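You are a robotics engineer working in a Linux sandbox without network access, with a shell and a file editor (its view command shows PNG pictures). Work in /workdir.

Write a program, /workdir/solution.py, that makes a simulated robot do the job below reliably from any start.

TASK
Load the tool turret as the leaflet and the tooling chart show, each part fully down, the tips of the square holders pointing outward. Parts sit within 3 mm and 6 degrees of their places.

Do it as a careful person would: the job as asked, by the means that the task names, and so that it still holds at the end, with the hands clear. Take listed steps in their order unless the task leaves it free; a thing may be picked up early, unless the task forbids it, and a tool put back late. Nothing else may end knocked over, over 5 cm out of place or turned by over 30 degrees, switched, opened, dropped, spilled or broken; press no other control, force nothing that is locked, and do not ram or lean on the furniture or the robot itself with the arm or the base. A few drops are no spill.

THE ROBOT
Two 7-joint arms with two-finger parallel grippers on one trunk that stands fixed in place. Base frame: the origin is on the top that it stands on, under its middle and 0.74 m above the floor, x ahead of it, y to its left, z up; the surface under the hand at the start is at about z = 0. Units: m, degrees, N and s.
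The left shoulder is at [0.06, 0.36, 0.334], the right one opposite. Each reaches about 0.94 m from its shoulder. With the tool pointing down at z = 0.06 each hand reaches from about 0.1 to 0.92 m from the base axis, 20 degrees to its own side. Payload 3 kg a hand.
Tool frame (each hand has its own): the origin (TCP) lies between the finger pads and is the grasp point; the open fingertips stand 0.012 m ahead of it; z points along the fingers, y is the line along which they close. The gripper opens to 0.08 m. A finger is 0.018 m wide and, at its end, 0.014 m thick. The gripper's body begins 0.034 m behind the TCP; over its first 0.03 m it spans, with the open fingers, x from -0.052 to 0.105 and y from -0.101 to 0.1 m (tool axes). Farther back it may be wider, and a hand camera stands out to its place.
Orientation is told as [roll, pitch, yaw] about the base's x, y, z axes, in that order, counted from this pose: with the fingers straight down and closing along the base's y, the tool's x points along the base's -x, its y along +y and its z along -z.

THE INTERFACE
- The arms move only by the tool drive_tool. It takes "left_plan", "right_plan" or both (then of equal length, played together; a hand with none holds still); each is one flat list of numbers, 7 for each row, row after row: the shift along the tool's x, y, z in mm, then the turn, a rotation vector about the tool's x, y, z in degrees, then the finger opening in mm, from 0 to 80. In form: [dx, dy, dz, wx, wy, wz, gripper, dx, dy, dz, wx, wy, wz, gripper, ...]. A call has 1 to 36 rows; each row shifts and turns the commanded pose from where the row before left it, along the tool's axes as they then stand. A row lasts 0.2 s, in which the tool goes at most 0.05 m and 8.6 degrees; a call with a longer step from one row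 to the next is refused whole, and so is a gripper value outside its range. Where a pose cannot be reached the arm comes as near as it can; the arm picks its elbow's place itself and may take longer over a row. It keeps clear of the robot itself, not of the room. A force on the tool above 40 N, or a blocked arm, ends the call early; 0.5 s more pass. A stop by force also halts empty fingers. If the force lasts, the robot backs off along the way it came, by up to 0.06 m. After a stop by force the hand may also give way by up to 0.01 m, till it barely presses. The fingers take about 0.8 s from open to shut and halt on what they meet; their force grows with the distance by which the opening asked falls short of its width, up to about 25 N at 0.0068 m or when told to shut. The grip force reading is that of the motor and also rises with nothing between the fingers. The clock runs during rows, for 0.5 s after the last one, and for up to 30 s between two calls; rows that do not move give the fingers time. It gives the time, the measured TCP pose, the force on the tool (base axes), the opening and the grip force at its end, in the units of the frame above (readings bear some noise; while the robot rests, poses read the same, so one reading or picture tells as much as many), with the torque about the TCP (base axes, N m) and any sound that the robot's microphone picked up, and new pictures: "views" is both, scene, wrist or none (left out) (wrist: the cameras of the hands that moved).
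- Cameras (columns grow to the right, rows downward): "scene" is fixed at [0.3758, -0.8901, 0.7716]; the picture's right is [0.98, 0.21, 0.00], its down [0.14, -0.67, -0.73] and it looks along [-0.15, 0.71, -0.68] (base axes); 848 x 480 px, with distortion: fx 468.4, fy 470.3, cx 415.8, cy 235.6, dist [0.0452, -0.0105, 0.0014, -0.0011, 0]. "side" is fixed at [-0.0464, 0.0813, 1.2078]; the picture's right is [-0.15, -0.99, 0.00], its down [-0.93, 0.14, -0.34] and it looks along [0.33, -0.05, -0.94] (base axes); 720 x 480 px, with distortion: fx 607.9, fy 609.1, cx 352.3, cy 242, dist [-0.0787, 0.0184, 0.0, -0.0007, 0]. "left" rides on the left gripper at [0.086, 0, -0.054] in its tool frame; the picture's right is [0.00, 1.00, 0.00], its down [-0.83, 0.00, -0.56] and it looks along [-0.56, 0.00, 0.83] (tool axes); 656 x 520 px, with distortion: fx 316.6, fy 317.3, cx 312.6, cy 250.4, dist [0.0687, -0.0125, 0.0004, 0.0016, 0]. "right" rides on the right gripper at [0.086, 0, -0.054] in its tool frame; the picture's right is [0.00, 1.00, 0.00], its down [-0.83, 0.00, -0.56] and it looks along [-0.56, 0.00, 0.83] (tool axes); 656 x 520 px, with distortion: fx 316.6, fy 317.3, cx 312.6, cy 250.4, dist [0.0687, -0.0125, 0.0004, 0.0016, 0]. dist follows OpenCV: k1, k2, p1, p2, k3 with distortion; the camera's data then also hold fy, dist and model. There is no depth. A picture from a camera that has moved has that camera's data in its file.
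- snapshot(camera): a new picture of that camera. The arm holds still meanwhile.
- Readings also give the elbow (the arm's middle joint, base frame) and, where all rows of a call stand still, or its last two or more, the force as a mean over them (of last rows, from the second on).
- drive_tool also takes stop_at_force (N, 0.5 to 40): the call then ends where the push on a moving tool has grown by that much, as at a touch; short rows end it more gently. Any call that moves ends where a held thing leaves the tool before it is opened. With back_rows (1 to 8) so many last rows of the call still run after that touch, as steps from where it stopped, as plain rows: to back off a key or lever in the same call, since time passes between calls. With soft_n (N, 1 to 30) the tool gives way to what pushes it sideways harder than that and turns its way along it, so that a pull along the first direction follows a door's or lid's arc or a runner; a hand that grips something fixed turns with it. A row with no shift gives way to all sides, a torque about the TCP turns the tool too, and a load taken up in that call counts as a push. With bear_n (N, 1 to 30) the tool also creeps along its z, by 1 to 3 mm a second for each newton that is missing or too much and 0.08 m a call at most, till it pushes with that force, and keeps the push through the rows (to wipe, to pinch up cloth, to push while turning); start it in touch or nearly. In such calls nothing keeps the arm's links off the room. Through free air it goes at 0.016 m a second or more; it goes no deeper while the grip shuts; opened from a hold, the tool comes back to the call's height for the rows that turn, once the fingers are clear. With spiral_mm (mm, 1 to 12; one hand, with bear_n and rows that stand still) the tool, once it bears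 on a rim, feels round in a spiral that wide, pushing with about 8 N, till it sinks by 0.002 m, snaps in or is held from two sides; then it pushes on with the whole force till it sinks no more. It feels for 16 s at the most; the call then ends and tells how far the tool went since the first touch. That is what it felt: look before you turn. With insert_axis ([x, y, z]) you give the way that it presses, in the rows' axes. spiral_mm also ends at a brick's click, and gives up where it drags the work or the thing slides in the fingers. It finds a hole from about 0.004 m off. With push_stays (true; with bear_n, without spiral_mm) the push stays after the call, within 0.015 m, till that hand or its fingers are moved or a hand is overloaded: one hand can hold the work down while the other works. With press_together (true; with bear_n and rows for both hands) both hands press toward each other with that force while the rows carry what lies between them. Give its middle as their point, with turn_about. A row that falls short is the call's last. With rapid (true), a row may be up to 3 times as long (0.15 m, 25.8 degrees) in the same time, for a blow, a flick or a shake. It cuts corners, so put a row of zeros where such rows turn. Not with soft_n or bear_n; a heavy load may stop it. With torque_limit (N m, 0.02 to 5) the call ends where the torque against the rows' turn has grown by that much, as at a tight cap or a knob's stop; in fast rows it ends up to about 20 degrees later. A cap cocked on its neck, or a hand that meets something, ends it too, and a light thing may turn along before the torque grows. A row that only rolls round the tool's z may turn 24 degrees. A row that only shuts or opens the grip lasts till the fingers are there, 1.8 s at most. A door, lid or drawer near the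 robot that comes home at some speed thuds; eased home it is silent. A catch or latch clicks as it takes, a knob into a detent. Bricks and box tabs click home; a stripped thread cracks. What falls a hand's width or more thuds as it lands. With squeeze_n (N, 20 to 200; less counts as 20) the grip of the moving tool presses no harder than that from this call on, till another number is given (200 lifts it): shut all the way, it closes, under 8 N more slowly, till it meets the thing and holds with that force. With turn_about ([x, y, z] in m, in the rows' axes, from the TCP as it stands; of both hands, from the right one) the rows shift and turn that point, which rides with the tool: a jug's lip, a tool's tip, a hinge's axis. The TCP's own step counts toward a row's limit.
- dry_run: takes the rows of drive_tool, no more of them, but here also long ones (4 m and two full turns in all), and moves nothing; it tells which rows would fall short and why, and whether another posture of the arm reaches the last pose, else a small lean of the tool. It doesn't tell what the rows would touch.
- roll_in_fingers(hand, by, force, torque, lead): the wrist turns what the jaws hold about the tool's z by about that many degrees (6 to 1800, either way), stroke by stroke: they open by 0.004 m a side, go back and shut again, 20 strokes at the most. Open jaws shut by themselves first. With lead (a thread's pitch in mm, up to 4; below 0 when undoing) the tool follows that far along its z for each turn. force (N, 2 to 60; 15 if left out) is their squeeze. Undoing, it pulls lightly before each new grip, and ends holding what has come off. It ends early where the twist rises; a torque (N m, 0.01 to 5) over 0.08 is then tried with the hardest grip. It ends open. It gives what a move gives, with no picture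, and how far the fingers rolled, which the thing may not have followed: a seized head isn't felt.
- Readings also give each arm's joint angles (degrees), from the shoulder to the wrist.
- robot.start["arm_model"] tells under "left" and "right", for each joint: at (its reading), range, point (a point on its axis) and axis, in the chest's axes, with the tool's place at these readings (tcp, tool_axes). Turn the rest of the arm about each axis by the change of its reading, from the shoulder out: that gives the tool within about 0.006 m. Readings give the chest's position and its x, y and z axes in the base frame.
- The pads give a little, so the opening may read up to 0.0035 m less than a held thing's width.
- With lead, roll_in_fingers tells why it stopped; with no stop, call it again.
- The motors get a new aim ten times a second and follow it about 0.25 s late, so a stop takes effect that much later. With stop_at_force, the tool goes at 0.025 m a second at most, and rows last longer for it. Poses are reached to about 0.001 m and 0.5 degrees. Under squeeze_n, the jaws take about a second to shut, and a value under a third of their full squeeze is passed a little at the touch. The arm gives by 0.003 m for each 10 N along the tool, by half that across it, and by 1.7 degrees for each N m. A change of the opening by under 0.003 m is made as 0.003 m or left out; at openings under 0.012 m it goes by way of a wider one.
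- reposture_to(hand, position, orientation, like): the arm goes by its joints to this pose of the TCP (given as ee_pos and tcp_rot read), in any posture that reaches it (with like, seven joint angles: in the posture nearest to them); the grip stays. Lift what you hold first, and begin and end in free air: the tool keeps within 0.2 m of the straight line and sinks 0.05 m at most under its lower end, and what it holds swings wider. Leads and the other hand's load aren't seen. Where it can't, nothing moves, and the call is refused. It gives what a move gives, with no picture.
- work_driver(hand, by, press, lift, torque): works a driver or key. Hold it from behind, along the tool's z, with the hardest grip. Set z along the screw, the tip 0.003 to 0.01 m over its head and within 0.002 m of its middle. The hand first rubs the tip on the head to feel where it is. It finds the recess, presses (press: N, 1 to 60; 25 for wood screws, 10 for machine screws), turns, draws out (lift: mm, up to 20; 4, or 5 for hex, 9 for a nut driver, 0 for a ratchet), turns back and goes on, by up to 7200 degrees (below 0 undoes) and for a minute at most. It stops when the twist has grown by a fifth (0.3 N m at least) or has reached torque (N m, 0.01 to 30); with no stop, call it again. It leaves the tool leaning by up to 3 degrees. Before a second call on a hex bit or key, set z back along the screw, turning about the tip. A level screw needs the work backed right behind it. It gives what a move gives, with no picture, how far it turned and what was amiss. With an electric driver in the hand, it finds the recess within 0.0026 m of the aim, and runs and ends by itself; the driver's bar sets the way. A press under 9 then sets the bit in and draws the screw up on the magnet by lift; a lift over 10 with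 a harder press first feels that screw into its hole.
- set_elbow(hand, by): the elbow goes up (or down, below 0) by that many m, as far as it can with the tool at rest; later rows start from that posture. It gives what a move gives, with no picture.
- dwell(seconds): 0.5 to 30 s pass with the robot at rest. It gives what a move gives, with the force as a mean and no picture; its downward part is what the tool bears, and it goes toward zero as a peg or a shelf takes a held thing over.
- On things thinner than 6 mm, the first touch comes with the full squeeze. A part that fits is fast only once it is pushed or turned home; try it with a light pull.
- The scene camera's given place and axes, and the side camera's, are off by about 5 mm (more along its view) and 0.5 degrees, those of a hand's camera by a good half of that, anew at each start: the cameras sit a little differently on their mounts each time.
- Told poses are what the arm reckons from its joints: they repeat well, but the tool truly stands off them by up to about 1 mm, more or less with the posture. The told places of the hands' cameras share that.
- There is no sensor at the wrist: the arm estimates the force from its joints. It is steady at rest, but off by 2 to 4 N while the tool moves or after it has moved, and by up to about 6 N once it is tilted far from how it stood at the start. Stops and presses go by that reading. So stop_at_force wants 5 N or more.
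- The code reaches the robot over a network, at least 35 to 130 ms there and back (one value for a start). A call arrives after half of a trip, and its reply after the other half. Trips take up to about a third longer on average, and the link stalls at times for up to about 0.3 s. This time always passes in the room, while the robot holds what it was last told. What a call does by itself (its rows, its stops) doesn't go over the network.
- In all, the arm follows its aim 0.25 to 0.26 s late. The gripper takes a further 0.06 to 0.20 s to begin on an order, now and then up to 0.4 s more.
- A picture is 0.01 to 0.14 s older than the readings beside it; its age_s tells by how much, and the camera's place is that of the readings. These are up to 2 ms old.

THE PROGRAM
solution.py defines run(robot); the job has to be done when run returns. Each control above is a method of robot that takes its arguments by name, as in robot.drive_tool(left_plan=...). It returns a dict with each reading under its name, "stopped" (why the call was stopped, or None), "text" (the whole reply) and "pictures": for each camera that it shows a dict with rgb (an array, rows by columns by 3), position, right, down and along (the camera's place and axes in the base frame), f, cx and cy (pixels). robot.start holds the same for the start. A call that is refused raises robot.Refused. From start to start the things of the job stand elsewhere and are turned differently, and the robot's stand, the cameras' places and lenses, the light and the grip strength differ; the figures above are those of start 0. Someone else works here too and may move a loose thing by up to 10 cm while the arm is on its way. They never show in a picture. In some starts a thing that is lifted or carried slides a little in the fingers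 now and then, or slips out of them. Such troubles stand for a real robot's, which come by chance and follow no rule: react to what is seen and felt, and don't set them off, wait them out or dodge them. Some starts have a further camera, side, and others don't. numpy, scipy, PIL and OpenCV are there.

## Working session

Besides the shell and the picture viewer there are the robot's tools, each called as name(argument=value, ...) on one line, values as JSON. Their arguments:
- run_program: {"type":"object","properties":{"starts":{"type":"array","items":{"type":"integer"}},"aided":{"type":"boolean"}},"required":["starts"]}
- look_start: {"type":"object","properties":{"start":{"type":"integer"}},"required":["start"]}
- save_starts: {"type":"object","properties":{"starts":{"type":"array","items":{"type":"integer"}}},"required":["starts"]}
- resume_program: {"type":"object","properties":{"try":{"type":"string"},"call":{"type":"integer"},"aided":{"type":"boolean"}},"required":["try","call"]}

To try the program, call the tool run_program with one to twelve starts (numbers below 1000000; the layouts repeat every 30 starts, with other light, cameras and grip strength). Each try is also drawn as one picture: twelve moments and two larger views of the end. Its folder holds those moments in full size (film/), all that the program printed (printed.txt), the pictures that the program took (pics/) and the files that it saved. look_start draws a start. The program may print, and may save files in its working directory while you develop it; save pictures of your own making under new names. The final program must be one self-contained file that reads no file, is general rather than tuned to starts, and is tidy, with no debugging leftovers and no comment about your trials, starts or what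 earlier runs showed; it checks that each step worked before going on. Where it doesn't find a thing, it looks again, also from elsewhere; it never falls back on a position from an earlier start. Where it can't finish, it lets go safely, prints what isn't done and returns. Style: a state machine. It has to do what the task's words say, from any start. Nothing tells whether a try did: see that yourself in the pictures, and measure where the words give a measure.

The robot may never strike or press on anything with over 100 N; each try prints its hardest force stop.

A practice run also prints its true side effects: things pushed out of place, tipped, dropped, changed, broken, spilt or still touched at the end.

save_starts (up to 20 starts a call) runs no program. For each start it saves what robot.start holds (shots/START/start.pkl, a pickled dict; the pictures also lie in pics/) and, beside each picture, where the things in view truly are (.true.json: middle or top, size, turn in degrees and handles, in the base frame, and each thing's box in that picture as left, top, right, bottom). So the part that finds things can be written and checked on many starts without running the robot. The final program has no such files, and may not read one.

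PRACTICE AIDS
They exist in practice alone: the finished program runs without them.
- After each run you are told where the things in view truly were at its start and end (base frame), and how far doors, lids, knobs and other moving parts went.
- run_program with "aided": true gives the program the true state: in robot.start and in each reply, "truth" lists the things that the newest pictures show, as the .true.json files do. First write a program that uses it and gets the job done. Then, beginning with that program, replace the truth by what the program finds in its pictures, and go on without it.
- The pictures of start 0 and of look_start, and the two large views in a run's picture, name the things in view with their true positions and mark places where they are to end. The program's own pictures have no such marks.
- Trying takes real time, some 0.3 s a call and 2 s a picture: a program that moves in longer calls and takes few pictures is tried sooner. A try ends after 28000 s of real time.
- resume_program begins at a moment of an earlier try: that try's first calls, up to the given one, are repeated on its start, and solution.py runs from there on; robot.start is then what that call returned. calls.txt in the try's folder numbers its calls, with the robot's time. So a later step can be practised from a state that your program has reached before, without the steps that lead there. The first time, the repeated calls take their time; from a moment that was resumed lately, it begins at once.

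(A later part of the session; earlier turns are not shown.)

```bash
cd /workdir/src && cat p2_things.py p3_arm.py
```

```text
# ---------------------------------------------------------------------- the things of the job

Socket = namedtuple("Socket", "x y top floor radius")
Hold = namedtuple("Hold", "width heights offsets ways", defaults=((0.0, 0.0045, 0.008), (np.eye(3),)))
CROSSWISE, ENDWISE = turn(2, np.pi / 2), turn(0, np.pi / 2)   # the fingers close along the part's x or z, not its y


class Kind:
    """The shape of a sort of thing. Its z axis points up when it stands, from its foot at 0.

    key is the solid that shows best. faces are flat shapes on the solids, and lit ones those that stand out
    only when they are turned up to the light. lying gives tilt and spin of the other ways in which it can rest,
    and guards are zones that the robot will not enter.
    """

    def __init__(self, name, solids, key=0, faces=(), lit=(), sockets=(), holds=(), lying=(), guards=()):
        self.name, self.solids, self.faces, self.sockets, self.holds = name, solids, list(faces), sockets, holds
        self.symmetric = all(solid.round for solid in solids)
        self.rests = [turn(1, rad(tilt)) @ turn(2, rad(spin)) for tilt, spin in [(0, 0), *lying]]
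        self.vertices = np.vstack([solid.vertices for solid in solids + self.faces])
        self.length = self.vertices[:, 2].max()
        self.middle = Z * self.length / 2
        self.end_for_end = frame(Z * self.length, turn(0, np.pi))
        self.size = norm(self.vertices - self.middle).max()
        self.shank, self.key, self.lit, self.guards = solids[0], solids[key], list(lit), list(guards)

    def shapes(self, pose):
        """All that shows of a thing of this kind at the pose."""
        return self.solids + (self.lit if pose[2, 2] > 0.7 else []) + self.faces

    def surface(self):
        return np.vstack([solid.surface(0.008) for solid in self.solids])

    def resting(self, xy, axes, level=0.0):
        """Poses with the key solid over xy and the lowest point at that level."""
        place = -(axes @ self.key.middle)
        place[..., :2] += xy
        place[..., 2] = level - (axes[..., 2, :] @ self.vertices.T).min(-1)
        return frame(place, axes)


def face(section, z, colour, xy=(0, 0)):
    return Solid(section, z, z + 0.0002, colour, pose=frame((*xy, 0)))


def shank(length, colour="steel bench dark", radius=0.01):
    return Solid(radius, 0, length, colour, (0.001, 0))


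ROUND = Kind("round holder", [shank(0.032), Solid(0.0195, 0.032, 0.068, "black dark navy", (0.001, 0.001))], 1,
             faces=[face(0.0108, 0.068, "dark")], lit=[face(0.0188, 0.0679, "black sheen")],
             sockets=[Socket(0, 0, 0.068, 0.04, 0.0108)],
             holds=[Hold(0.039, (0.054, 0.06, 0.046, 0.038)), Hold(0.02, (0.012, 0.004)),
                    Hold(0.068, (0.034,), ways=[ENDWISE])],
             lying=[(90, 0), (180, 0)])
SQUARE = Kind("square holder",
              [shank(0.032),
               Solid(oblong(-0.02, 0.02, -0.02, 0.02, 0.0015), 0.032, 0.062, "grey black dark navy", (0.001, 0.001)),
               Solid([(0.02, -0.006), (0.039, -0.006), (0.044, 0.006), (0.02, 0.006)], 0.047, 0.059, "black dark"),
               Solid([(0.034, -0.005), (0.04, -0.005), (0.044, 0.005), (0.034, 0.005)], 0.059, 0.062, "gold")], 1,
              faces=[face(0.004, 0.0648, "black", (x, 0)) for x in (-0.009, 0.009)],
              lit=[face(oblong(-0.019, 0.019, -0.019, 0.019), 0.062, "grey")],
              holds=[Hold(0.04, (0.049, 0.055, 0.06), (0.0, 0.008)),
                     Hold(0.04, (0.037, 0.047, 0.056), (0.016, 0.019, 0.022), [CROSSWISE]),
                     Hold(0.012, (0.053, 0.059), (0.032,)), Hold(0.02, (0.012,), (0.0,), [np.eye(3), CROSSWISE]),
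                     Hold(0.064, (0.032,), (0.0,), [ENDWISE])],
              lying=[(90, 90), (90, 180), (90, 270), (169, 90), (169, 270), (180, 0)])
STOPPER = Kind("red stopper",
               [Solid(0.01, 0, 0.02, "red", (0.0018, 0)), Solid(0.017, 0.02, 0.025, "red", (0.0006, 0.0006)),
                Solid(0.01, 0.025, 0.044, "red", (0, 0.0018))], 1,
               holds=[Hold(0.02, (0.037, 0.04, 0.043)), Hold(0.02, (0.008, 0.005, 0.002)),
                      Hold(0.044, (0.022,), ways=[ENDWISE])],
               lying=[(70, 0), (90, 0), (180, 0)])
SLEEVE = Kind("sleeve", [shank(0.026, "gold"), Solid(0.014, 0.026, 0.038, "gold", (0.0005, 0.001))], 1,
              faces=[face(0.0068, 0.038, "brown")], sockets=[Socket(0, 0, 0.038, -0.002, 0.0068)],
              holds=[Hold(0.028, (0.0375, 0.041, 0.033)), Hold(0.02, (0.008, 0.002)),
                     Hold(0.038, (0.019,), ways=[ENDWISE])],
              lying=[(81, 0), (180, 0)])
STOP = Kind("stock stop", [shank(0.046), Solid(0.016, 0.046, 0.068, "blue", (0.0005, 0.003))], 1,
            holds=[Hold(0.032, (0.056, 0.062, 0.05)), Hold(0.02, (0.028, 0.014, 0.004)),
                   Hold(0.068, (0.034,), ways=[ENDWISE])],
            lying=[(83, 0), (180, 0)])
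DRILL = Kind("twist drill", [Solid(0.006, 0, 0.116, "black", (0.001, 0.003))],
             holds=[Hold(0.012, (0.091, 0.1, 0.075, 0.055, 0.108, 0.032, 0.01))], lying=[(90, 0)])
REAMER = Kind("reamer", [shank(0.06, "steel cream", 0.006), Solid(0.0065, 0.06, 0.09, "steel black")],
              holds=[Hold(0.013, (0.066, 0.076, 0.085)), Hold(0.012, (0.045, 0.025, 0.007))], lying=[(90, 0)])
BORING_BAR = Kind("boring bar", [Solid(0.01, 0, 0.052, "steel cream", (0.001, 0.003), taper=3),
                                 Solid(0.007, 0.052, 0.08, "steel"), Solid(0.007, 0.08, 0.088, "gold"),
                                 Solid(0.007, 0.088, 0.092, "steel", (0, 0.0015))],
                  holds=[Hold(0.014, (0.068, 0.078, 0.086)), Hold(0.02, (0.038, 0.022, 0.007))], lying=[(90, 0)])
RODS = [DRILL, BORING_BAR, REAMER]

# A stopper looks the same either way up, but for its flange, which lies half a millimetre toward the knob.
PIN = Kind("stopper's pin", [Solid(0.01, 0, 0.044, "red", (0.0018, 0.0018))],
           faces=[face(*ring, "red") for ring in ((0.0082, -0.0002), (0.01, 0.0017), (0.01, 0.0421), (0.0082, 0.044))])
FLANGE = Kind("stopper's flange", [Solid(0.017, 0.0195, 0.0245, "red", (0.0006, 0.0006))])

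# A square holder looks the same from four sides, but for its tip.
BLOCK, TIP = Kind("square holder's block", SQUARE.solids[:2]), Kind("square holder's tip", SQUARE.solids[2:])

# The leaflet's steps 2 to 5 with the chart's stations, numbered anticlockwise from the arrow.
STEPS = [[(SQUARE, 1), (SQUARE, 6), (STOPPER, 3), (STOPPER, 8)],
         [(ROUND, 2), (ROUND, 4), (ROUND, 5), (ROUND, 7)],
         [(SLEEVE, 2), (SLEEVE, 5)],
         [(STOP, 7), (BORING_BAR, 4), (REAMER, 5), (DRILL, 2)]]
JOBS = [job for step in STEPS for job in step]
PARTS = Counter(kind for kind, _ in JOBS)

DECK, HUB = 0.056, 0.066
STATIONS = circle(0.086, 8, np.pi)


def octagon(across):
    return circle(across / 2 / np.cos(np.pi / 8), 8, np.pi / 8)


TURRET = Kind("turret", [Solid(octagon(0.228), 0, DECK, "metal dark"), Solid(octagon(0.132), DECK, HUB, "metal"),
                         box(-0.013, 0.013, -0.135, 0.135, 0, 0.008, "blue")],
              faces=[face(octagon(0.228), DECK - 0.0001, "bright")]
              + [face(0.011, DECK, "black grey", xy) for xy in STATIONS]
              + [face(oblong(-0.009, 0.009, -0.009, 0.009), HUB, "paper", xy) for xy in circle(0.053, 8)]
              + [face([(-0.043, 0.0), (-0.032, -0.008), (-0.032, 0.008)], HUB, "gold")],
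              sockets=[Socket(x, y, DECK, 0.018, 0.0108) for x, y in STATIONS])


def stand(name, length, width, height, holes):
    top = oblong(-length / 2, length / 2, -width / 2, width / 2, 0.004)
    return Kind(name, [Solid(top, 0, height, "cream brown")],
                faces=[face(top, height - 0.0001, "cream")]
                + [face(r, height, "brown black", (x, y)) for x, y, r in holes],
                sockets=[Socket(x, y, height, 0.004, r) for x, y, r in holes])


def board(name, width):
    return Kind(name, [profile_xz([(-0.097, 0.002), (-0.093, 0), (0.058, 0.262), (0.054, 0.265)],
                                  width / 2, "paper metal")])


def prop(board):
    """What holds a board up from behind."""
    return Kind("prop", [profile_xz([(-0.09, 0), (0.1, 0), (0.062, 0.26)], board.key.high - 0.002)])


HOLDER_STAND = stand("holder stand", 0.132, 0.132, 0.038,
                     [(x, y, 0.011) for x in (-0.038, 0.038) for y in (-0.038, 0.038)])
TOOL_STAND = stand("tool stand", 0.162, 0.052, 0.032, [(-0.055, 0, 0.011), (0, 0, 0.007), (0.055, 0, 0.011)])
LEAFLET, CHART = BOARDS = board("leaflet", 0.42), board("tooling chart", 0.34)
FURNITURE = Counter({TURRET: 1, LEAFLET: 1, CHART: 1, HOLDER_STAND: 2, TOOL_STAND: 2})
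MAST = Kind("camera mast", [Solid(0.052, 0, 0.08), box(-0.115, 0.078, -0.034, 0.034, 0.07, 0.105),
                            Solid(0.028, 0, 0.9, pose=frame((0, 0, 0.1), turn(1, rad(-11))))])
FOOT = Kind("arm's foot", [Solid(0.073, 0, 0.06, "metal"), Solid(0.064, 0.06, 0.15, "metal"),
                           Solid(oblong(-0.157, 0.025, -0.097, 0.097, 0.01), 0, 0.022, "metal"),
                           Solid(oblong(-0.13, 0.03, -0.088, 0.088, 0.025), 0.022, 0.11, "metal")],
            guards=[Solid(0.094, 0, 0.17)])


class Thing:
    """A thing at a pose in the base frame."""

    def __init__(self, kind, pose=np.eye(4)):
        self.kind, self.pose = kind, pose

    @property
    def middle(self):
        return self.pose[:3, :3] @ self.kind.middle + self.pose[:3, 3]

    @property
    def axis(self):
        return self.pose[:3, 2]

    def distance(self, points, guarded=False):
        local = apply(inverse(self.pose), points)
        return np.min([solid.distance(local) for solid in self.kind.solids + self.kind.guards * guarded], 0)

    def seat(self, socket, kind):
        """The pose of a part of that kind when it is fully down in the socket."""
        wide = [solid.low for solid in kind.solids if solid.radius > socket.radius]
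        depth = min([socket.top - socket.floor] + wide)
        return self.pose @ frame((socket.x, socket.y, socket.top - depth))


def loaded(turret, placed):
    """For each job of the leaflet, its part: the one in `placed`, or else one as it is to sit."""
    parts, hosts = {}, {}
    for kind, station in JOBS:
        if station in hosts:
            pose = hosts[station].seat(hosts[station].kind.sockets[0], kind)
        else:
            socket = TURRET.sockets[station - 1]
            pose = turret.seat(socket, kind) @ spun(np.arctan2(socket.y, socket.x))
        parts[kind, station] = hosts[station] = placed.get((kind, station)) or Thing(kind, pose)
    return parts


def sits(part, pose):
    """Whether the part is at the pose, with a margin to what the task allows."""
    offset = inverse(pose) @ part.pose
    angle = angle_between(offset[:3, 2], Z) if part.kind.symmetric else norm(rotvec(offset[:3, :3]))
    return norm(apply(offset, part.kind.middle[None])[0] - part.kind.middle) < 0.0025 and angle < rad(4.5)


def fits(kind, socket):
    return 0 < socket.radius - kind.shank.radius < 0.002


def clearance(things, points, radii=0.0, enough=0.05):
    """The least gap, at most `enough`, from each set of balls (sets, balls, 3) to things and bench."""
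    gaps = np.minimum((points[..., 2] - radii).min(-1), enough)
    low, high = points.min(-2), points.max(-2)
    for thing in things:
        corners = apply(thing.pose, np.vstack([solid.vertices for solid in thing.kind.solids + thing.kind.guards]))
        near = norm(np.maximum(np.maximum(low - corners.max(0), corners.min(0) - high), 0)) < enough + np.max(radii)
        if near.any():
            gaps[near] = np.minimum(gaps[near], (thing.distance(points[near], True) - radii).min(-1))
    return gaps


# ---------------------------------------------------------------------------------- the robot

DOWN = np.diag([-1.0, 1.0, -1.0])                         # the tool's axes at roll = pitch = yaw = 0
CAMERA = frame((0.086, 0, -0.054), turn(1, rad(-34.2)) @ turn(2, np.pi / 2))
WIDEST = 0.08
PAD = 0.003                                               # the pads' middle lies so far ahead of the TCP
HAND_BODY = [Solid(oblong(-0.023, 0.023, -0.104, 0.104, 0.006), -0.125, -0.034),
             box(-0.053, -0.02, -0.019, 0.019, -0.08, -0.043),
             profile_xz([(0.098, -0.046), (0.072, -0.064), (0.086, -0.083), (0.112, -0.066)], 0.014),
             profile_xz([(0.03, -0.087), (0.03, -0.098), (0.08, -0.077), (0.076, -0.066)], 0.006),
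             Solid(0.046, -0.16, -0.105), box(-0.03, 0.03, -0.1, 0.1, -0.152, -0.108)]
BODY_POINTS = np.vstack([solid.surface(spacing) for solid, spacing
                         in zip(HAND_BODY, (0.011, 0.01, 0.01, 0.012, 0.018, 0.025))])
HAND_BALLS = np.array([(0, y, z) for y in (-0.075, -0.025, 0.025, 0.075) for z in (-0.06, -0.115)]
                      + [(0.09, 0, -0.064), (0.05, 0, -0.08), (-0.03, 0, -0.06), (0, -0.04, -0.01), (0, 0.04, -0.01)])
HAND_RADII = np.array([0.038] * 8 + [0.025, 0.025, 0.032, 0.03, 0.03])

# Balls that fill the right arm's links: the joint, from, to, radius. The left arm is its mirror image.
LINKS = [(0, (0, 0, -0.19), (0, 0, -0.12), 0.058), (0, (0, -0.02, -0.09), (0, -0.07, 0), 0.06),
         (1, (0, 0.07, 0), (0, 0.02, 0.09), 0.06), (1, (0, 0, 0.12), (0, 0, 0.23), 0.06),
         (2, (0, 0, 0.24), (0.0825, 0.052, 0.316), 0.061), (3, (0, -0.052, 0), (-0.0825, 0, 0.09), 0.061),
         (4, (0, 0, -0.28), (0, 0, -0.215), 0.058), (4, (0, 0.04, -0.18), (0, 0.085, -0.09), 0.04),
         (4, (0, 0.08, -0.03), (0, 0.06, 0), 0.052), (5, (0, 0, 0), (-0.088, 0, 0), 0.05),
         (5, (-0.088, 0, -0.045), (-0.088, 0, 0.06), 0.047)]
BALL_JOINT = np.repeat([link[0] for link in LINKS], 3)
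BALL_PLACE = np.vstack([np.linspace(link[1], link[2], 3) for link in LINKS])
BALL_RADII = np.r_[np.repeat([link[3] for link in LINKS], 3), HAND_RADII]
TRUNK, FOREARM, MOVING_LINKS = slice(0, 12), slice(21, None), slice(6, len(BALL_JOINT))
UPPER_ARM, LOWER_ARM, WRIST = np.array([0.0825, 0, 0.316]), np.array([-0.0825, 0, 0.384]), np.array([-0.088, 0, 0.207])


def fingers(opening):
    """The solids of both fingers in the tool frame."""
    solids = []
    for side in (turn(2, np.pi / 2), turn(2, -np.pi / 2)):
        pose = frame(side @ (X * opening / 2), side @ turn(0, np.pi / 2))
        solids += [Solid([(0, -0.006), (0.0145, -0.006), (0.0145, 0.012), (0, 0.012)], -0.009, 0.009, pose=pose),
                   Solid([(0.006, -0.034), (0.027, -0.034), (0.027, -0.027), (0.0145, -0.006), (0.004, -0.006)],
                         -0.0105, 0.0105, pose=pose)]
    return solids


@functools.cache
def finger_points(opening):
    return np.vstack([solid.surface(0.005) for solid in fingers(opening)])


def tool_axes(pitch, yaw):
    return turn(2, yaw) @ turn(1, pitch) @ DOWN


def looking(target, distance, yaw, dip):
    """The tool pose whose camera looks at the target, toward yaw and so far below the horizon."""
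    axes = tool_axes(dip - rad(55.8), yaw) @ CAMERA[:3, :3]
    return frame(target - distance * axes[:, 2], axes) @ inverse(CAMERA)


class Arm:
    """Kinematics and state of one arm."""

    def __init__(self, name, start):
        model = start["arm_model"][name]
        self.name = name
        self.side = 1 if name == "left" else -1
        self.shoulder = np.add(start["chest position"], model["point"][0])
        self.low, self.high = rad(model["range"]).T
        self.signs = np.array([-self.side, 1] * 3 + [-self.side])
        self.mirror = np.array([1, -self.side, 1])
        self.mount = np.eye(4)                            # correction of the camera's told pose
        self.white = None                                 # how the camera shows a grey as light as the bench
        self.asked = WIDEST                               # the opening last asked for
        self.load = None                                  # the part in the fingers, in the tool frame
        self.barred = []                                  # postures to which no way was found
        self.read(start)

    def read(self, reply):
        def value(key):
            return np.array(reply[f"{self.name}_{key}"], float)
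        self.pose = frame(value("ee_pos"), Rotation.from_euler("xyz", value("tcp_rot"), True).as_matrix() @ DOWN)
        self.joints, self.opening = rad(value("joint angles")), float(value("width"))

    def chain(self, joints):
        """Origins and axes of the seven links; the last is the tool."""
        angles = np.moveaxis(joints * self.signs, -1, 0)
        axes = list(itertools.accumulate((turn(2 - i % 2, a) for i, a in enumerate(angles)), np.matmul))
        elbow = self.shoulder + axes[2] @ UPPER_ARM
        wrist = elbow + axes[3] @ LOWER_ARM
        shoulder = np.broadcast_to(self.shoulder, elbow.shape)
        return np.stack([shoulder] * 3 + [elbow, wrist, wrist, wrist + axes[5] @ WRIST], -2), np.stack(axes, -3)

    def tool(self, joints):
        origins, axes = self.chain(joints)
        return frame(origins[..., 6, :], axes[..., 6, :, :])

    def balls(self, joints):
        origins, axes = self.chain(joints)
        links = origins[..., BALL_JOINT, :] + np.einsum("...kij,kj->...ki", axes[..., BALL_JOINT, :, :],
                                                       BALL_PLACE * self.mirror)
        return np.concatenate([links, apply(frame(origins[..., 6, :], axes[..., 6, :, :]), HAND_BALLS)], -2)

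    def slack(self, joints):
        """How far each joint is from its nearer end."""
        return np.minimum(joints - self.low, self.high - joints)

    def postures(self, pose, count=110):
        """Joint angles that reach the pose, for a sweep of the last joint."""
        q7 = np.linspace(self.low[6], self.high[6], count) * self.signs[6]
        hand = pose[:3, :3] @ turn(2, -q7)
        span = pose[:3, 3] - hand @ WRIST - self.shoulder
        bend = ((norm(span) ** 2 - UPPER_ARM @ UPPER_ARM - LOWER_ARM @ LOWER_ARM)
                / (2 * norm(UPPER_ARM) * norm(LOWER_ARM)))
        q4 = np.arccos(np.clip(bend, -1, 1)) + angle_between(UPPER_ARM, LOWER_ARM)
        in_forearm = turn(1, -q4) @ UPPER_ARM + LOWER_ARM
        in_hand = np.einsum("nji,nj->ni", hand, span)
        sine = -in_hand[:, 1] / in_forearm[:, 0]
        valid = (abs(bend) < 1) & (abs(sine) < 1)
        first = np.arcsin(np.clip(sine, -1, 1))
        found = []
        for q5 in (first, np.copysign(np.pi, first) - first):
            q6 = np.arctan2(in_forearm[:, 0] * np.cos(q5), in_forearm[:, 2]) - np.arctan2(in_hand[:, 0], in_hand[:, 2])
            q6 = (q6 + np.pi / 2) % (2 * np.pi) - np.pi / 2
            upper = hand @ turn(1, -q6) @ turn(2, -q5) @ turn(1, -q4)
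            for way in (1, -1):
                joints = self.signs * np.c_[np.arctan2(way * upper[:, 1, 2], way * upper[:, 0, 2]),
                                            way * np.arccos(np.clip(upper[:, 2, 2], -1, 1)),
                                            np.arctan2(way * upper[:, 2, 1], -way * upper[:, 2, 0]), q4, q5, q6, q7]
                found.append(joints[valid & (self.slack(joints).min(1) > rad(1))])
        return np.vstack(found)

    def follow(self, joints, poses):
        """The joint angles along a way of the tool, from each of the given postures, with least motion."""
        path = []
        for pose in poses:
            for _ in range(2):
                origins, axes = self.chain(joints)
                lines = np.stack([axes[..., i, :, 2 - i % 2] for i in range(7)], -2) * self.signs[:, None]
                jacobian = np.concatenate([np.cross(lines, origins[..., 6:, :] - origins), lines], -1)
                error = np.concatenate([pose[..., :3, 3] - origins[..., 6, :],
                                        rotvec(pose[..., :3, :3] @ np.swapaxes(axes[..., 6, :, :], -1, -2))], -1)
                square = np.swapaxes(jacobian, -1, -2) @ jacobian + 1e-6 * np.eye(6)
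                joints = joints + (jacobian @ np.linalg.solve(square, error[..., None]))[..., 0]
            path.append(joints)
        return np.stack(path, -2)

    def own_gap(self, balls):
        """The gap between the forearm and hand and the arm's own shoulder."""
        gaps = norm(balls[..., FOREARM, None, :] - balls[..., None, TRUNK, :])
        return (gaps - BALL_RADII[FOREARM, None] - BALL_RADII[TRUNK]).min((-1, -2))
```

```bash
cd /workdir/src && cat p5_scene.py; cat ../dev/pq.py; cat ../dev/build.py
```

```text
# --------------------------------------------------------------------- what is on the bench

CELL = 0.005
GROUND = np.moveaxis(np.mgrid[-0.15:0.9:CELL, -1.0:1.0:CELL], 0, -1)


class Verdict(namedtuple("Verdict", "gain support match edges")):
    """The area that a thing newly explains; the shares of its area that it does, and that have its colours;
    and the share of its outline that lies on edges."""

    @property
    def certain(self):
        return self.match > 0.7 and self.edges > 0.5

    @property
    def distinct(self):
        return self.match > 0.5 and self.edges > 0.42

    @property
    def convincing(self):
        return self.support > 0.25 and self.match > 0.6 and self.edges > 0.28

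    @property
    def plausible(self):
        return self.match > 0.25 and self.edges > 0.26


def share_out(finds, wanted):
    """The things that suit the wanted kinds best, one of each find: {kind: (worth, thing)}."""
    worths = np.reshape([[find.get(kind, [0])[0] for kind in wanted] for find in finds], (len(finds), len(wanted)))
    return [finds[row][wanted[column]][1] for row, column in zip(*linear_sum_assignment(worths, maximize=True))
            if worths[row, column] > 0]


class Scene:
    """The things that are known, and the search for them in the views."""

    def __init__(self, arms):
        self.arms = arms
        self.things = [Thing(MAST)] + [Thing(FOOT, frame(arm.shoulder * (1, 1, 0))) for arm in arms]
        self.bench = None
        self.hints = []                                   # parts that may be there, each after its worth
        self.in_vain = []                                 # places where the hand went for a part and did not get it
        self.chance = np.random.default_rng(0)

    def all(self, *kinds):
        return [thing for thing in self.things if thing.kind in kinds]

    def without(self, *things):
        return [thing for thing in self.things if thing not in things]

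    def scenery(self, *ignored):
        return self.without(*ignored) + ([self.bench] if self.bench else [])

    def forget(self, part):
        """Has the part searched for anew, and believed less readily at the same place."""
        self.things.remove(part)
        self.in_vain.append(part.middle)

    def missing(self):
        return PARTS + FURNITURE - Counter(thing.kind for thing in self.things)

    def balance(self, views):
        """Takes each camera's white balance from the commonest colour on the bench before the robot."""
        places = at_height(np.mgrid[0.05:0.55:0.01, -0.45:0.45:0.01].reshape(2, -1).T, 0)
        for arm in self.arms:
            samples = []
            for view in (view for view in views if view.arm is arm):
                u, v = np.clip(view.project(places), 0, view.size - 1).astype(int).T
                samples.append(cv2.blur(view.rgb, (5, 5))[v, u][view.open[v, u]])
            samples = np.vstack(samples) + 1.0
            warmth = np.log(samples[:, 0] / samples[:, 2])
            counts, bounds = np.histogram(warmth, 100)
            commonest = bounds[ndimage.gaussian_filter1d(counts * 1.0, 1).argmax():][:2].mean()
            arm.white = np.median(samples[abs(warmth - commonest) < 0.07], 0) / BENCH_TINT
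        for view in views:
            view.develop()

    def votes(self, views, colour, heights, blur):
        """For cells at these heights: how much of what is seen there has the colour, with no known cause."""
        seen, agreed = np.zeros((2, len(heights), GROUND.size // 2), np.float32)
        for view in views:
            coarse = np.moveaxis(np.mgrid[0:view.size[0] + 4:4, 0:view.size[1] + 4:4], 0, -1)
            depth, expected = (values.reshape(coarse.shape[:2])
                               for values in view.expect(self.scenery(), coarse.reshape(-1, 2)))
            for layer, height in enumerate(heights):
                places = at_height(GROUND.reshape(-1, 2), height)
                pixels = view.project(places)
                shown = np.flatnonzero(view.flags_at(pixels))
                flags, cells = view.flags_at(pixels[shown]), tuple((pixels[shown] / 4 + 0.5).astype(int).T)
                clear = depth[cells] > view.depth(places[shown])
                news = (flags & expected[cells] == 0) | (self.bench is None)
                seen[layer, shown] += clear & (news | (expected[cells] != flag("any")))
                agreed[layer, shown] += clear & news & (flags & flag(colour) > 0)
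        seen, agreed = ndimage.gaussian_filter(np.reshape([seen, agreed], (2, -1, *GROUND.shape[:2])),
                                               blur / CELL, axes=(2, 3))
        return agreed / (seen + 0.5)

    def find_bench(self, views):
        top = ndimage.binary_opening(self.votes(views, "bench", [0], CELL)[0] > 0.35, iterations=4)
        labels = ndimage.label(top)[0]
        if not labels.any():
            raise Trouble("the bench is not to be seen")
        (x0, y0), (x1, y1) = np.percentile(GROUND[labels == np.bincount(labels[top]).argmax()], (0, 100), 0)
        self.bench = Thing(Kind("bench", [box(x0 + 0.015, x1 - 0.015, y0 + 0.015, y1 - 0.015, -0.001, 0, "bench")]))
        self.things.append(Thing(Kind("back wall", [box(x1, x1 + 0.1, y0, y1, 0, 0.9)])))

    def level(self, place, *kinds):
        """The height of the bench, or of the turret, a stand or a thing of these kinds on it, under the place."""
        above = frame((*place[:2], 0.2), DOWN)
        depths = [paint(thing.kind.solids, inverse(thing.pose) @ above, np.float32(Z[:, None]))[0][0]
                  for thing in self.all(TURRET, HOLDER_STAND, TOOL_STAND, *kinds)]
        return max([0] + [0.2 - float(depth) for depth in depths])

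    def socketed(self, pose):
        """Whether a part at that pose has its foot down in the turret, a stand or a part on them."""
        return pose[2, 2] > 0.99 and self.level(pose[:3, 3]) > 0

    def leads(self, kind, views):
        """The likeliest places for the key solid of a thing of that kind."""
        heights = [0.012, 0.028, 0.044, 0.06, 0.078] if kind in PARTS else [min(kind.length, DECK) - 0.002]
        blur = np.clip(kind.key.radius * 0.4, CELL * 0.6, 0.035)
        for heights, count in [(heights, 12)] + [([0.1], 4)] * (kind in RODS):
            votes = (self.votes(views, kind.key.colour.split()[0], heights, blur)
                     * (self.bench.kind.key.sideways(GROUND) < 0))
            best = votes.max(0)
            peaks = (best == ndimage.maximum_filter(best, int(3 * blur / CELL) + 3)) & (best > 0.18)
            places = np.c_[GROUND[peaks], np.array(heights)[votes.argmax(0)[peaks]]]
            yield from places[np.argsort(-best[peaks])[:count]]

    def evidence(self, kind, views, place, spread, ignored=(), fineness=1):
        grain = np.sqrt(kind.size * min(kind.key.radius, kind.size)) / 9 / fineness
        return Evidence(views, place, kind.size + spread, grain, self.scenery(*ignored), 5 if kind.size < 0.045 else 8)

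    def match(self, thing, views):
        """The share of the thing's area in the views that has its colours; 1 if none shows it."""
        evidence = self.evidence(thing.kind, views, thing.middle, 0.003, [thing])
        return evidence.weigh(thing.kind.solids, thing.pose[None])[2][0] if evidence.views else 1

    def guesses(self, kind, views, place):
        """Things of that kind near the place, one for each way to rest that the colours speak for."""
        spread = max(0.012, kind.size * 0.4)
        evidence = self.evidence(kind, views, place, spread + norm(kind.key.middle - kind.middle))
        bearers = PARTS if place[2] > 0.08 else ()
        level = self.level(place, *bearers) if kind in PARTS else 0
        poses = []
        for axes in kind.rests:
            upright = abs(axes[2, 2]) > 0.99
            yaws = np.arange(1 if upright and kind.symmetric else 12) * np.pi / 6
            if kind in BOARDS:
                yaws = np.linspace(-0.5, 0.5, 12)
            ways = ON_THE_LEVEL * (1, 1, 1, 1, 1, 0.035 / kind.size)
            pose = evidence.climb(kind, kind.resting(place[:2], turn(2, yaws) @ axes, level),
                                  ways[:2] if len(yaws) == 1 else ways, spread / 1.5, self.chance)
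            if upright and kind in PARTS:
                pose = shifted(pose, (self.level(pose[:3, 3], *bearers) - level) * Z)
            poses.append(pose)
        gains, supports, _ = evidence.weigh(kind.solids, np.array(poses))
        things = [Thing(kind, pose) for pose, gain, support in zip(poses, gains, supports)
                  if gain > 0.5 * gains.max() and support > 0.2]
        for thing in things:
            if thing.axis[2] > 0.99:
                self.choose_spin(thing, views, {TURRET: 8, SQUARE: 4}.get(kind, 1))
        return things

    def choose_spin(self, thing, views, count):
        """Picks the best of so many turns of the thing about its own axis."""
        if count > 1:
            poses = thing.pose @ spun(np.arange(count) * 2 * np.pi / count)
            evidence = self.evidence(thing.kind, views, thing.middle, 0.02, [thing], 3)
            thing.pose = poses[evidence.weigh(thing.kind.shapes(thing.pose), poses)[0].argmax()]

    def find_tip(self, holder, views):
        """Turns a square holder by quarters if its tip plainly points another way; tells whether it did."""
        others = self.without(holder) + [Thing(BLOCK, holder.pose)]
        poses = holder.pose @ spun(np.arange(4) * np.pi / 2)
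        scores = [sum((Edges(view, Thing(TIP, pose), others, 0.0015).met(pose) - 0.3).sum() for view in views)
                  for pose in poses]
        best = np.argmax(np.add(scores, (5, 0, 0, 0)))
        holder.pose = poses[best]
        return best > 0

    def find_flutes(self, tool, views):
        """Turns a drill or reamer end for end if its flutes plainly show at the foot; tells whether it did."""
        others, top = self.without(tool), tool.kind.length
        inverted = np.nansum([view.roughness(tool, 0.004, 0.03, others)
                              - view.roughness(tool, top - 0.03, top - 0.004, others) for view in views]) > 0.04
        if inverted:
            tool.pose = tool.pose @ tool.kind.end_for_end
        return inverted

    def judge(self, thing, views, ways=ON_THE_LEVEL):
        """Fits the thing to its edges in the views, and tells how well they bear it out."""
        views = self.evidence(thing.kind, views, thing.middle, 0.01, [thing]).views
        if not views:
            return Verdict(0, 0, 0, 0)
        edges = fit(thing, views, self.things, ways, 0.04 if thing.kind in BOARDS else 0.003 + 0.05 * thing.kind.size)
        orient = {SQUARE: self.find_tip, DRILL: self.find_flutes, REAMER: self.find_flutes}.get(thing.kind)
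        if orient and edges > 0.22 and orient(thing, views):
            edges = fit(thing, views, self.things, ways, 0.002)
        evidence = self.evidence(thing.kind, views, thing.middle, 0.003, [thing], 1.5)
        return Verdict(*np.ravel(evidence.weigh(thing.kind.shapes(thing.pose), thing.pose[None])), edges)

    def overlaps(self, thing):
        core = apply(thing.pose, thing.kind.key.middle[None])
        points = apply(thing.pose, thing.kind.surface) if thing.kind in PARTS else core
        return any(other.distance(core)[0] < 0 or (other.distance(points) < -0.004).mean() > 0.15
                   for other in self.without(thing))

    def search_furniture(self, views):
        for kinds in ([TURRET], BOARDS, [HOLDER_STAND], [TOOL_STAND]):
            self.search_at_rest(kinds, views)

    def search_parts(self, views, lenient=False):
        self.search_sockets(views, RODS, TOOL_STAND)
        for kinds in ([ROUND, SQUARE], [STOP], [STOPPER], [SLEEVE], [DRILL], [BORING_BAR, REAMER]):
            holders = [] if {ROUND, STOPPER} & {*kinds} else [ROUND, SLEEVE]
            self.search_sockets(views, kinds, TURRET, HOLDER_STAND, TOOL_STAND, *holders)
            self.search_at_rest(kinds, views, lenient)

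    def believes(self, thing, verdict, views, lenient):
        """Whether a find is taken as real. A part has to be plainly shown, unless it was looked for just there."""
        if not verdict.convincing or self.overlaps(thing):
            return False
        failures = sum(norm(thing.middle - place) < 0.01 for place in self.in_vain)
        enough = verdict.edges > 0.34 if lenient else verdict.certain if failures else verdict.distinct
        return thing.kind in FURNITURE or (enough and failures < (8 if verdict.certain else 3)
                                           and any(view.shows(thing, self.things) for view in views))

    def best_hint(self, visited):
        """The likeliest place of a missing part, away from the places visited; or None."""
        hints = [(worth, thing.middle) for worth, thing in self.hints if self.missing()[thing.kind]
                 and all(norm(thing.middle - place) > 0.06 for place in visited) and not self.overlaps(thing)]
        return max(hints, key=lambda hint: hint[0], default=(0, None))[1]

    def search_at_rest(self, kinds, views, lenient=False):
        """Follows the leads for missing things that look alike, and shares them out among the kinds."""
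        wanted = [kind for kind in kinds for _ in range(self.missing()[kind])]
        kinds, known, finds = list(dict.fromkeys(wanted)), list(self.things), []
        for place in itertools.chain(*(self.leads(kind, views) for kind in kinds)):
            if len(finds) > len(wanted) + 1 or min(thing.distance(place[None])[0] for thing in self.things) < 0.003:
                continue
            near = self.evidence(kinds[0], views, place, 0.02).views
            find = {}
            for thing in itertools.chain(*(self.guesses(kind, near, place) for kind in kinds)):
                verdict = self.settle(thing, near) if lenient else self.judge(thing, near)
                trace("lead", thing, verdict)
                worth = verdict.gain * verdict.edges ** 2 * (1.1 if thing.axis[2] > 0.99 else 1)
                if worth > 0 and self.bench.kind.key.sideways(thing.middle) < 0:
                    self.hints.append((verdict.support * verdict.edges ** 2, thing))
                if worth > find.get(thing.kind, [0])[0] and self.believes(thing, verdict, near, lenient):
                    find[thing.kind] = worth, thing
            if find:
                finds.append(find)
                self.things.append(max(find.values(), key=lambda option: option[0])[1])
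        self.things[:] = known
        for thing in share_out(finds, wanted):
            self.things.append(thing)
            self.settle(thing, views)

    def settle(self, thing, views):
        """Fits a thing at rest to its edges; a part is let lean, rise or sink where that fits clearly better."""
        level, rest = self.judge(thing, views), Thing(thing.kind, thing.pose)
        evidence = self.evidence(thing.kind, views, thing.middle, 0.006, [thing], 1.5)
        if thing.kind not in PARTS or len(evidence.views) < 2:
            return level
        thing.pose = evidence.climb(thing.kind, rest.pose[None], ANY_WAY * (1, 1, 1, 2, 2, 1), 0.002, self.chance)
        leaning = self.judge(thing, views, ANY_WAY)
        trace("settle", thing, level, leaning)
        change = max(angle_between(thing.axis, rest.axis) / rad(5), abs(thing.middle - rest.middle)[2] / 0.003)
        lowest = apply(thing.pose, thing.kind.vertices)[:, 2].min()
        if change > 1 and leaning.edges > level.edges + 0.04 and lowest > -0.004:
            return leaning
        thing.pose = rest.pose
        return level

    def reconsider(self, part, verdict, views):
        """Lets a part that is borne out only poorly rest in another way at its place, if that fits clearly better."""
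        self.things.remove(part)
        best, place = verdict.edges + 0.12, apply(part.pose, part.kind.key.middle[None])[0]
        for guess in [Thing(part.kind, part.pose)] + self.guesses(part.kind, views, place):
            other = self.settle(guess, views)
            trace("reconsider", guess, other, verdict)
            if other.edges > best and other.match > verdict.match - 0.05 and not sits(guess, part.pose):
                part.pose, best = guess.pose, other.edges
        self.things.append(part)

    def is_free(self, host, socket):
        mouth = apply(host.pose, np.array([(socket.x, socket.y, socket.top - 0.003)]))
        return all(thing.distance(mouth)[0] > 0 for thing in self.without(host))

    def carries(self, host):
        """Whether a part sits in one of the host's sockets."""
        return not all(self.is_free(host, socket) for socket in host.kind.sockets)

    def free_seats(self, kind, *hosts):
        """The poses of a part of that kind in the free sockets of things of the hosts' kinds."""
        return [host.seat(socket, kind) for host in self.all(*hosts)
                if host.kind in FURNITURE or self.socketed(host.pose)
                for socket in host.kind.sockets if fits(kind, socket) and self.is_free(host, socket)]

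    def search_sockets(self, views, kinds, *hosts):
        """Looks for missing parts of these kinds in the sockets of the hosts."""
        wanted = [kind for kind in kinds for _ in range(self.missing()[kind])]
        finds = defaultdict(dict)
        for kind in dict.fromkeys(wanted):
            for seat in self.free_seats(kind, *hosts):
                thing = Thing(kind, seat)
                if self.match(thing, views) < 0.45:
                    continue
                self.choose_spin(thing, views, 1 if kind.symmetric else 24)
                verdict = self.judge(thing, views, 0.3 * ON_THE_LEVEL)
                trace("socket", thing, verdict)
                if verdict.convincing or verdict.distinct:
                    thing.pose = frame(seat[:3, 3], thing.pose[:3, :3])
                    finds[tuple(seat[:2, 3].round(2))][kind] = verdict.match * verdict.edges, thing
        self.things += share_out(list(finds.values()), wanted)

    def calibrate(self, views):
        """Finds how each hand camera sits on its mount, from what the views show of turret and stands."""
        marks = self.all(TURRET, HOLDER_STAND, TOOL_STAND)
        scale = np.r_[[0.004] * 3, [0.008] * 3]
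        for reach in (0.006, 0.005, 0.003, 0.002, 0.001):
            pairs = [(view, thing) for view in views for thing in marks
                     if view.depth(thing.middle) > 0.05 and view.flags_at(view.project(thing.middle))]
            edges = [Edges(view, thing, self.things, reach) for view, thing in pairs]
            mounts = [arm.mount for arm in self.arms]

            def posed(parameters):
                for arm, mount, change in zip(self.arms, mounts, parameters[:12].reshape(2, 6)):
                    arm.mount = mount @ twist(change * scale)
                return {thing: moved(thing.pose, thing.kind.middle, 0.004 * change @ ON_THE_LEVEL)
                        for thing, change in zip(marks, parameters[12:].reshape(-1, 3))}

            def poses(parameters):
                new = posed(parameters)
                return [new[thing] for _, thing in pairs]

            for thing, pose in posed(adjust(edges, poses, 12 + 3 * len(marks))).items():
                thing.pose = pose

    def prop_boards(self, views):
        for board in self.all(*BOARDS):
            self.judge(board, views)
            self.things.append(Thing(prop(board.kind), board.pose))

    def placed(self):
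        """The parts that sit in their places, by job."""
        placed = {}
        for turret, job in itertools.product(self.all(TURRET), JOBS):
            seat = loaded(turret, placed)[job].pose
            placed.update((job, part) for part in self.all(job[0]) if sits(part, seat))
        return placed

    def confirm(self, thing, views):
        """The verdict on the thing, or None if it is gone; corrects its pose, or only its spin if it is seated."""
        before, middle, seated = thing.pose, thing.middle, thing in self.placed().values()
        verdict = self.judge(thing, views)
        trace("confirm", thing, verdict, before)
        sights = middle - np.array([view.pose[:3, 3] for view in views])
        aside = (norm(np.cross(sights, thing.middle - middle)) / norm(sights)).max()
        there = verdict.plausible and not (seated and aside > 0.0035)
        if seated or not there:
            thing.pose = before @ spun(there * rotvec((inverse(before) @ thing.pose)[:3, :3])[2])
        elif len(views) == 1:
            thing.pose = shifted(thing.pose, -views[0].illusion(thing, thing.middle - middle))
        return verdict if there else None

    def gone(self, view):
        """The loose things that are plainly not where the view should show them."""
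        return [thing for thing in self.all(*PARTS, HOLDER_STAND, TOOL_STAND)
                if view.depth(thing.middle) < 0.35 and view.shows(thing, self.things)
                and self.match(thing, [view]) < 0.3 and not self.confirm(thing, [view])]

    def review(self, views, lenient=False):
        """Forgets the loose things that the views show to be gone, and searches for all that is missing."""
        for kind in [*PARTS][::-1] + [HOLDER_STAND, TOOL_STAND]:
            for thing in self.all(kind):
                showing = [view for view in views if view.shows(thing, self.things)]
                if showing and not self.carries(thing):
                    before, verdict = thing.pose, self.confirm(thing, showing)
                    if not verdict:
                        self.things.remove(thing)
                    elif len(showing) == 1:
                        thing.pose = before
                    elif kind in PARTS and not verdict.certain:
                        self.reconsider(thing, verdict, showing)
        self.search_furniture(views)
        self.search_parts(views, lenient)

    def upside_down(self, thing, view):
        """Whether the thing is a stopper whose flange lies toward the end that was taken for its foot."""
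        if thing.kind is not STOPPER:
            return False
        pin, flange = Thing(PIN, thing.pose), Thing(FLANGE, thing.pose)
        ways = ANY_WAY[:3] if abs(thing.axis[2]) > 0.99 else ANY_WAY
        for reach in (0.002, 0.0015, 0.001, 0.0007, 0.0007):
            def poses(parameters):
                changes = 0.004 * parameters[1:] @ ways
                return (moved(pin.pose, PIN.middle, changes),
                        moved(flange.pose, PIN.middle, changes) @ frame(0.004 * parameters[0] * Z))
            edges = [Edges(view, piece, self.without(thing) + [pin, flange], reach) for piece in (pin, flange)]
            pin.pose, flange.pose = poses(adjust(edges, poses, len(ways) + 1))
        offset = (inverse(pin.pose) @ flange.pose)[2, 3]
        trace("flange", thing, offset)
        return -0.0015 < offset < -0.0002

    def register(self, view, load):
        """Corrects the place of a view by the turret in it; tells by how much its told place was off."""
        turret = self.all(TURRET)[0]
        seen = Thing(TURRET, turret.pose)
        edges = fit(seen, [view], self.without(turret) + [load], ANY_WAY[:3], 0.003)
        error = seen.middle - turret.middle
        trace("register", error, edges)
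        if edges < 0.2 or norm(error) > 0.004:
            return np.zeros(3)
        view.told, view.tool = shifted(view.told, -error), shifted(view.tool, -error)
        return error

    def find_slide(self, rod, view):
        """Shifts a rod along its length if its colours plainly show it there."""
        poses = shifted(rod.pose, 0.004 * np.array(sorted(range(-10, 11), key=abs))[:, None] * rod.axis)
        matches = self.evidence(rod.kind, [view], rod.middle, 0.04).weigh(rod.kind.solids, poses)[2]
        if matches.max() > matches[0] + 0.2:
            rod.pose = poses[np.argmax(matches > matches.max() - 0.08)]

    def measure(self, load, view, suspect):
        """Finds how the load lies in the fingers, between which it can slide and swing; tells how surely.

        A slight swing is easily imagined, so it is looked for only if the load is suspect.
        """
        kind, (x, y, z) = load.kind, view.tool[:3, :3].T
        held, pads = Thing(kind, view.tool @ load.pose), view.tool @ frame(PAD * Z)
        ways = np.array([np.r_[x, 0 * x], np.r_[z, 0 * z], np.r_[0 * y, 30 * y]])
        if kind in RODS:
            self.find_slide(held, view)
        upward = np.cross(y, held.middle - view.pose[:3, 3])
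        verdict = self.judge(held, [view], np.array([np.r_[y, 0 * y], np.r_[upward / norm(upward), 0 * y]]))
        trace("measure", held, verdict, view.tool @ load.pose)
        if suspect and kind not in RODS:
            swung = Thing(kind, held.pose)
            other = self.judge(swung, [view], ways)
            if other.edges > verdict.edges + 0.05 and angle_between(swung.axis, held.axis) < rad(8):
                held, verdict = swung, other
        if verdict.edges < 0.6:
            evidence = self.evidence(kind, [view], held.middle, kind.size)
            swings = pads @ frame(axes=turn(1, rad(np.arange(-100, 101, 10)))) @ inverse(pads) @ held.pose
            axis, widest = held.axis, np.pi if verdict.edges < 0.45 else rad(20)
            widest_end_on = np.pi if verdict.edges < 0.4 or verdict.match < 0.78 else rad(4)
            poses = np.array([evidence.climb(kind, starts, 0.5 * ways, 0.008, self.chance)
                              for starts in np.split(swings, 7)])
            gains = evidence.weigh(kind.solids, poses)[0]
            best, match = verdict.edges * (1 + 0.6 * verdict.edges), verdict.match - 0.05
            for swung in (Thing(kind, pose) for pose in poses[gains > 0.75 * gains.max()]):
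                other = self.judge(swung, [view], ways)
                trace("swung", swung, other)
                merit = other.edges - 15 * max(swung.distance(pads[None, :3, 3])[0] - 0.004, 0)
                allowed = min(widest, widest_end_on) if view.end_on(swung) else widest
                if merit > best and other.match > match and angle_between(swung.axis, axis) < allowed:
                    held, verdict, best = swung, other, merit
            trace("measure", held, verdict, view.tool @ load.pose)
        if verdict.plausible:
            load.pose = inverse(view.tool) @ held.pose
        return verdict
"""a planner on the scene of a recorded run at a call"""
from lk import *
class Fake:
    def __init__(s,start): s.start=start
def setup(run,call):
    r=Run(run);i=max(k for k in r.snaps if k<=call);v,sc,arm=r.look(i)
    last=[t for t in r.T if t[0]<=call and t[2] in('snap','review')][-1];scn=last[4] if last[2]=='snap' else last[3]
    rig=Rig(Fake(r.L[0][2]));j=call
    while r.L[j][0]=='snapshot' or isinstance(r.L[j][2],str): j-=1
    for a in rig.arms: a.read(r.L[j][2])
    rig.scene.things[:]=[Thing(KINDS[n],P) for n,P in scn['things'] if n in KINDS]+[t for t in sc.things if t.kind.name not in KINDS];rig.scene.bench=sc.bench
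    return rig,Planner(rig)
def nearest(sc,kind,xy): return min(sc.all(kind),key=lambda t:norm(t.middle[:2]-xy))
import sys,glob,re
def source(extra=None, upto=None):
    fs=sorted(glob.glob('/workdir/src/p*.py'))
    if upto: fs=[f for f in fs if any(u in f for u in upto)]
    s=''.join(open(f).read() for f in fs)
    return s+(open(extra).read() if extra else '')
HOOK='''

_run = run
def run(robot):
    r=REC[0]=Rec(robot); TR.clear()
    try: _run(r)
    finally: r.save(); pickle.dump(TR,open('trace.pkl','wb'))
'''
if __name__=='__main__':
    a=sys.argv[1:]
    s=source(a[1] if len(a)>1 else None)
    if a and a[0]=='dev': s+='\n'+open('/workdir/dev/hook.py').read()+HOOK
    else:
        s=re.sub(r'^ *trace\(.*\)\n','',s,flags=re.M);s=re.sub(r'\n{4,}','\n\n\n',s)
    open('/workdir/solution.py','w').write(s); print(len(s.splitlines()),'lines')
```

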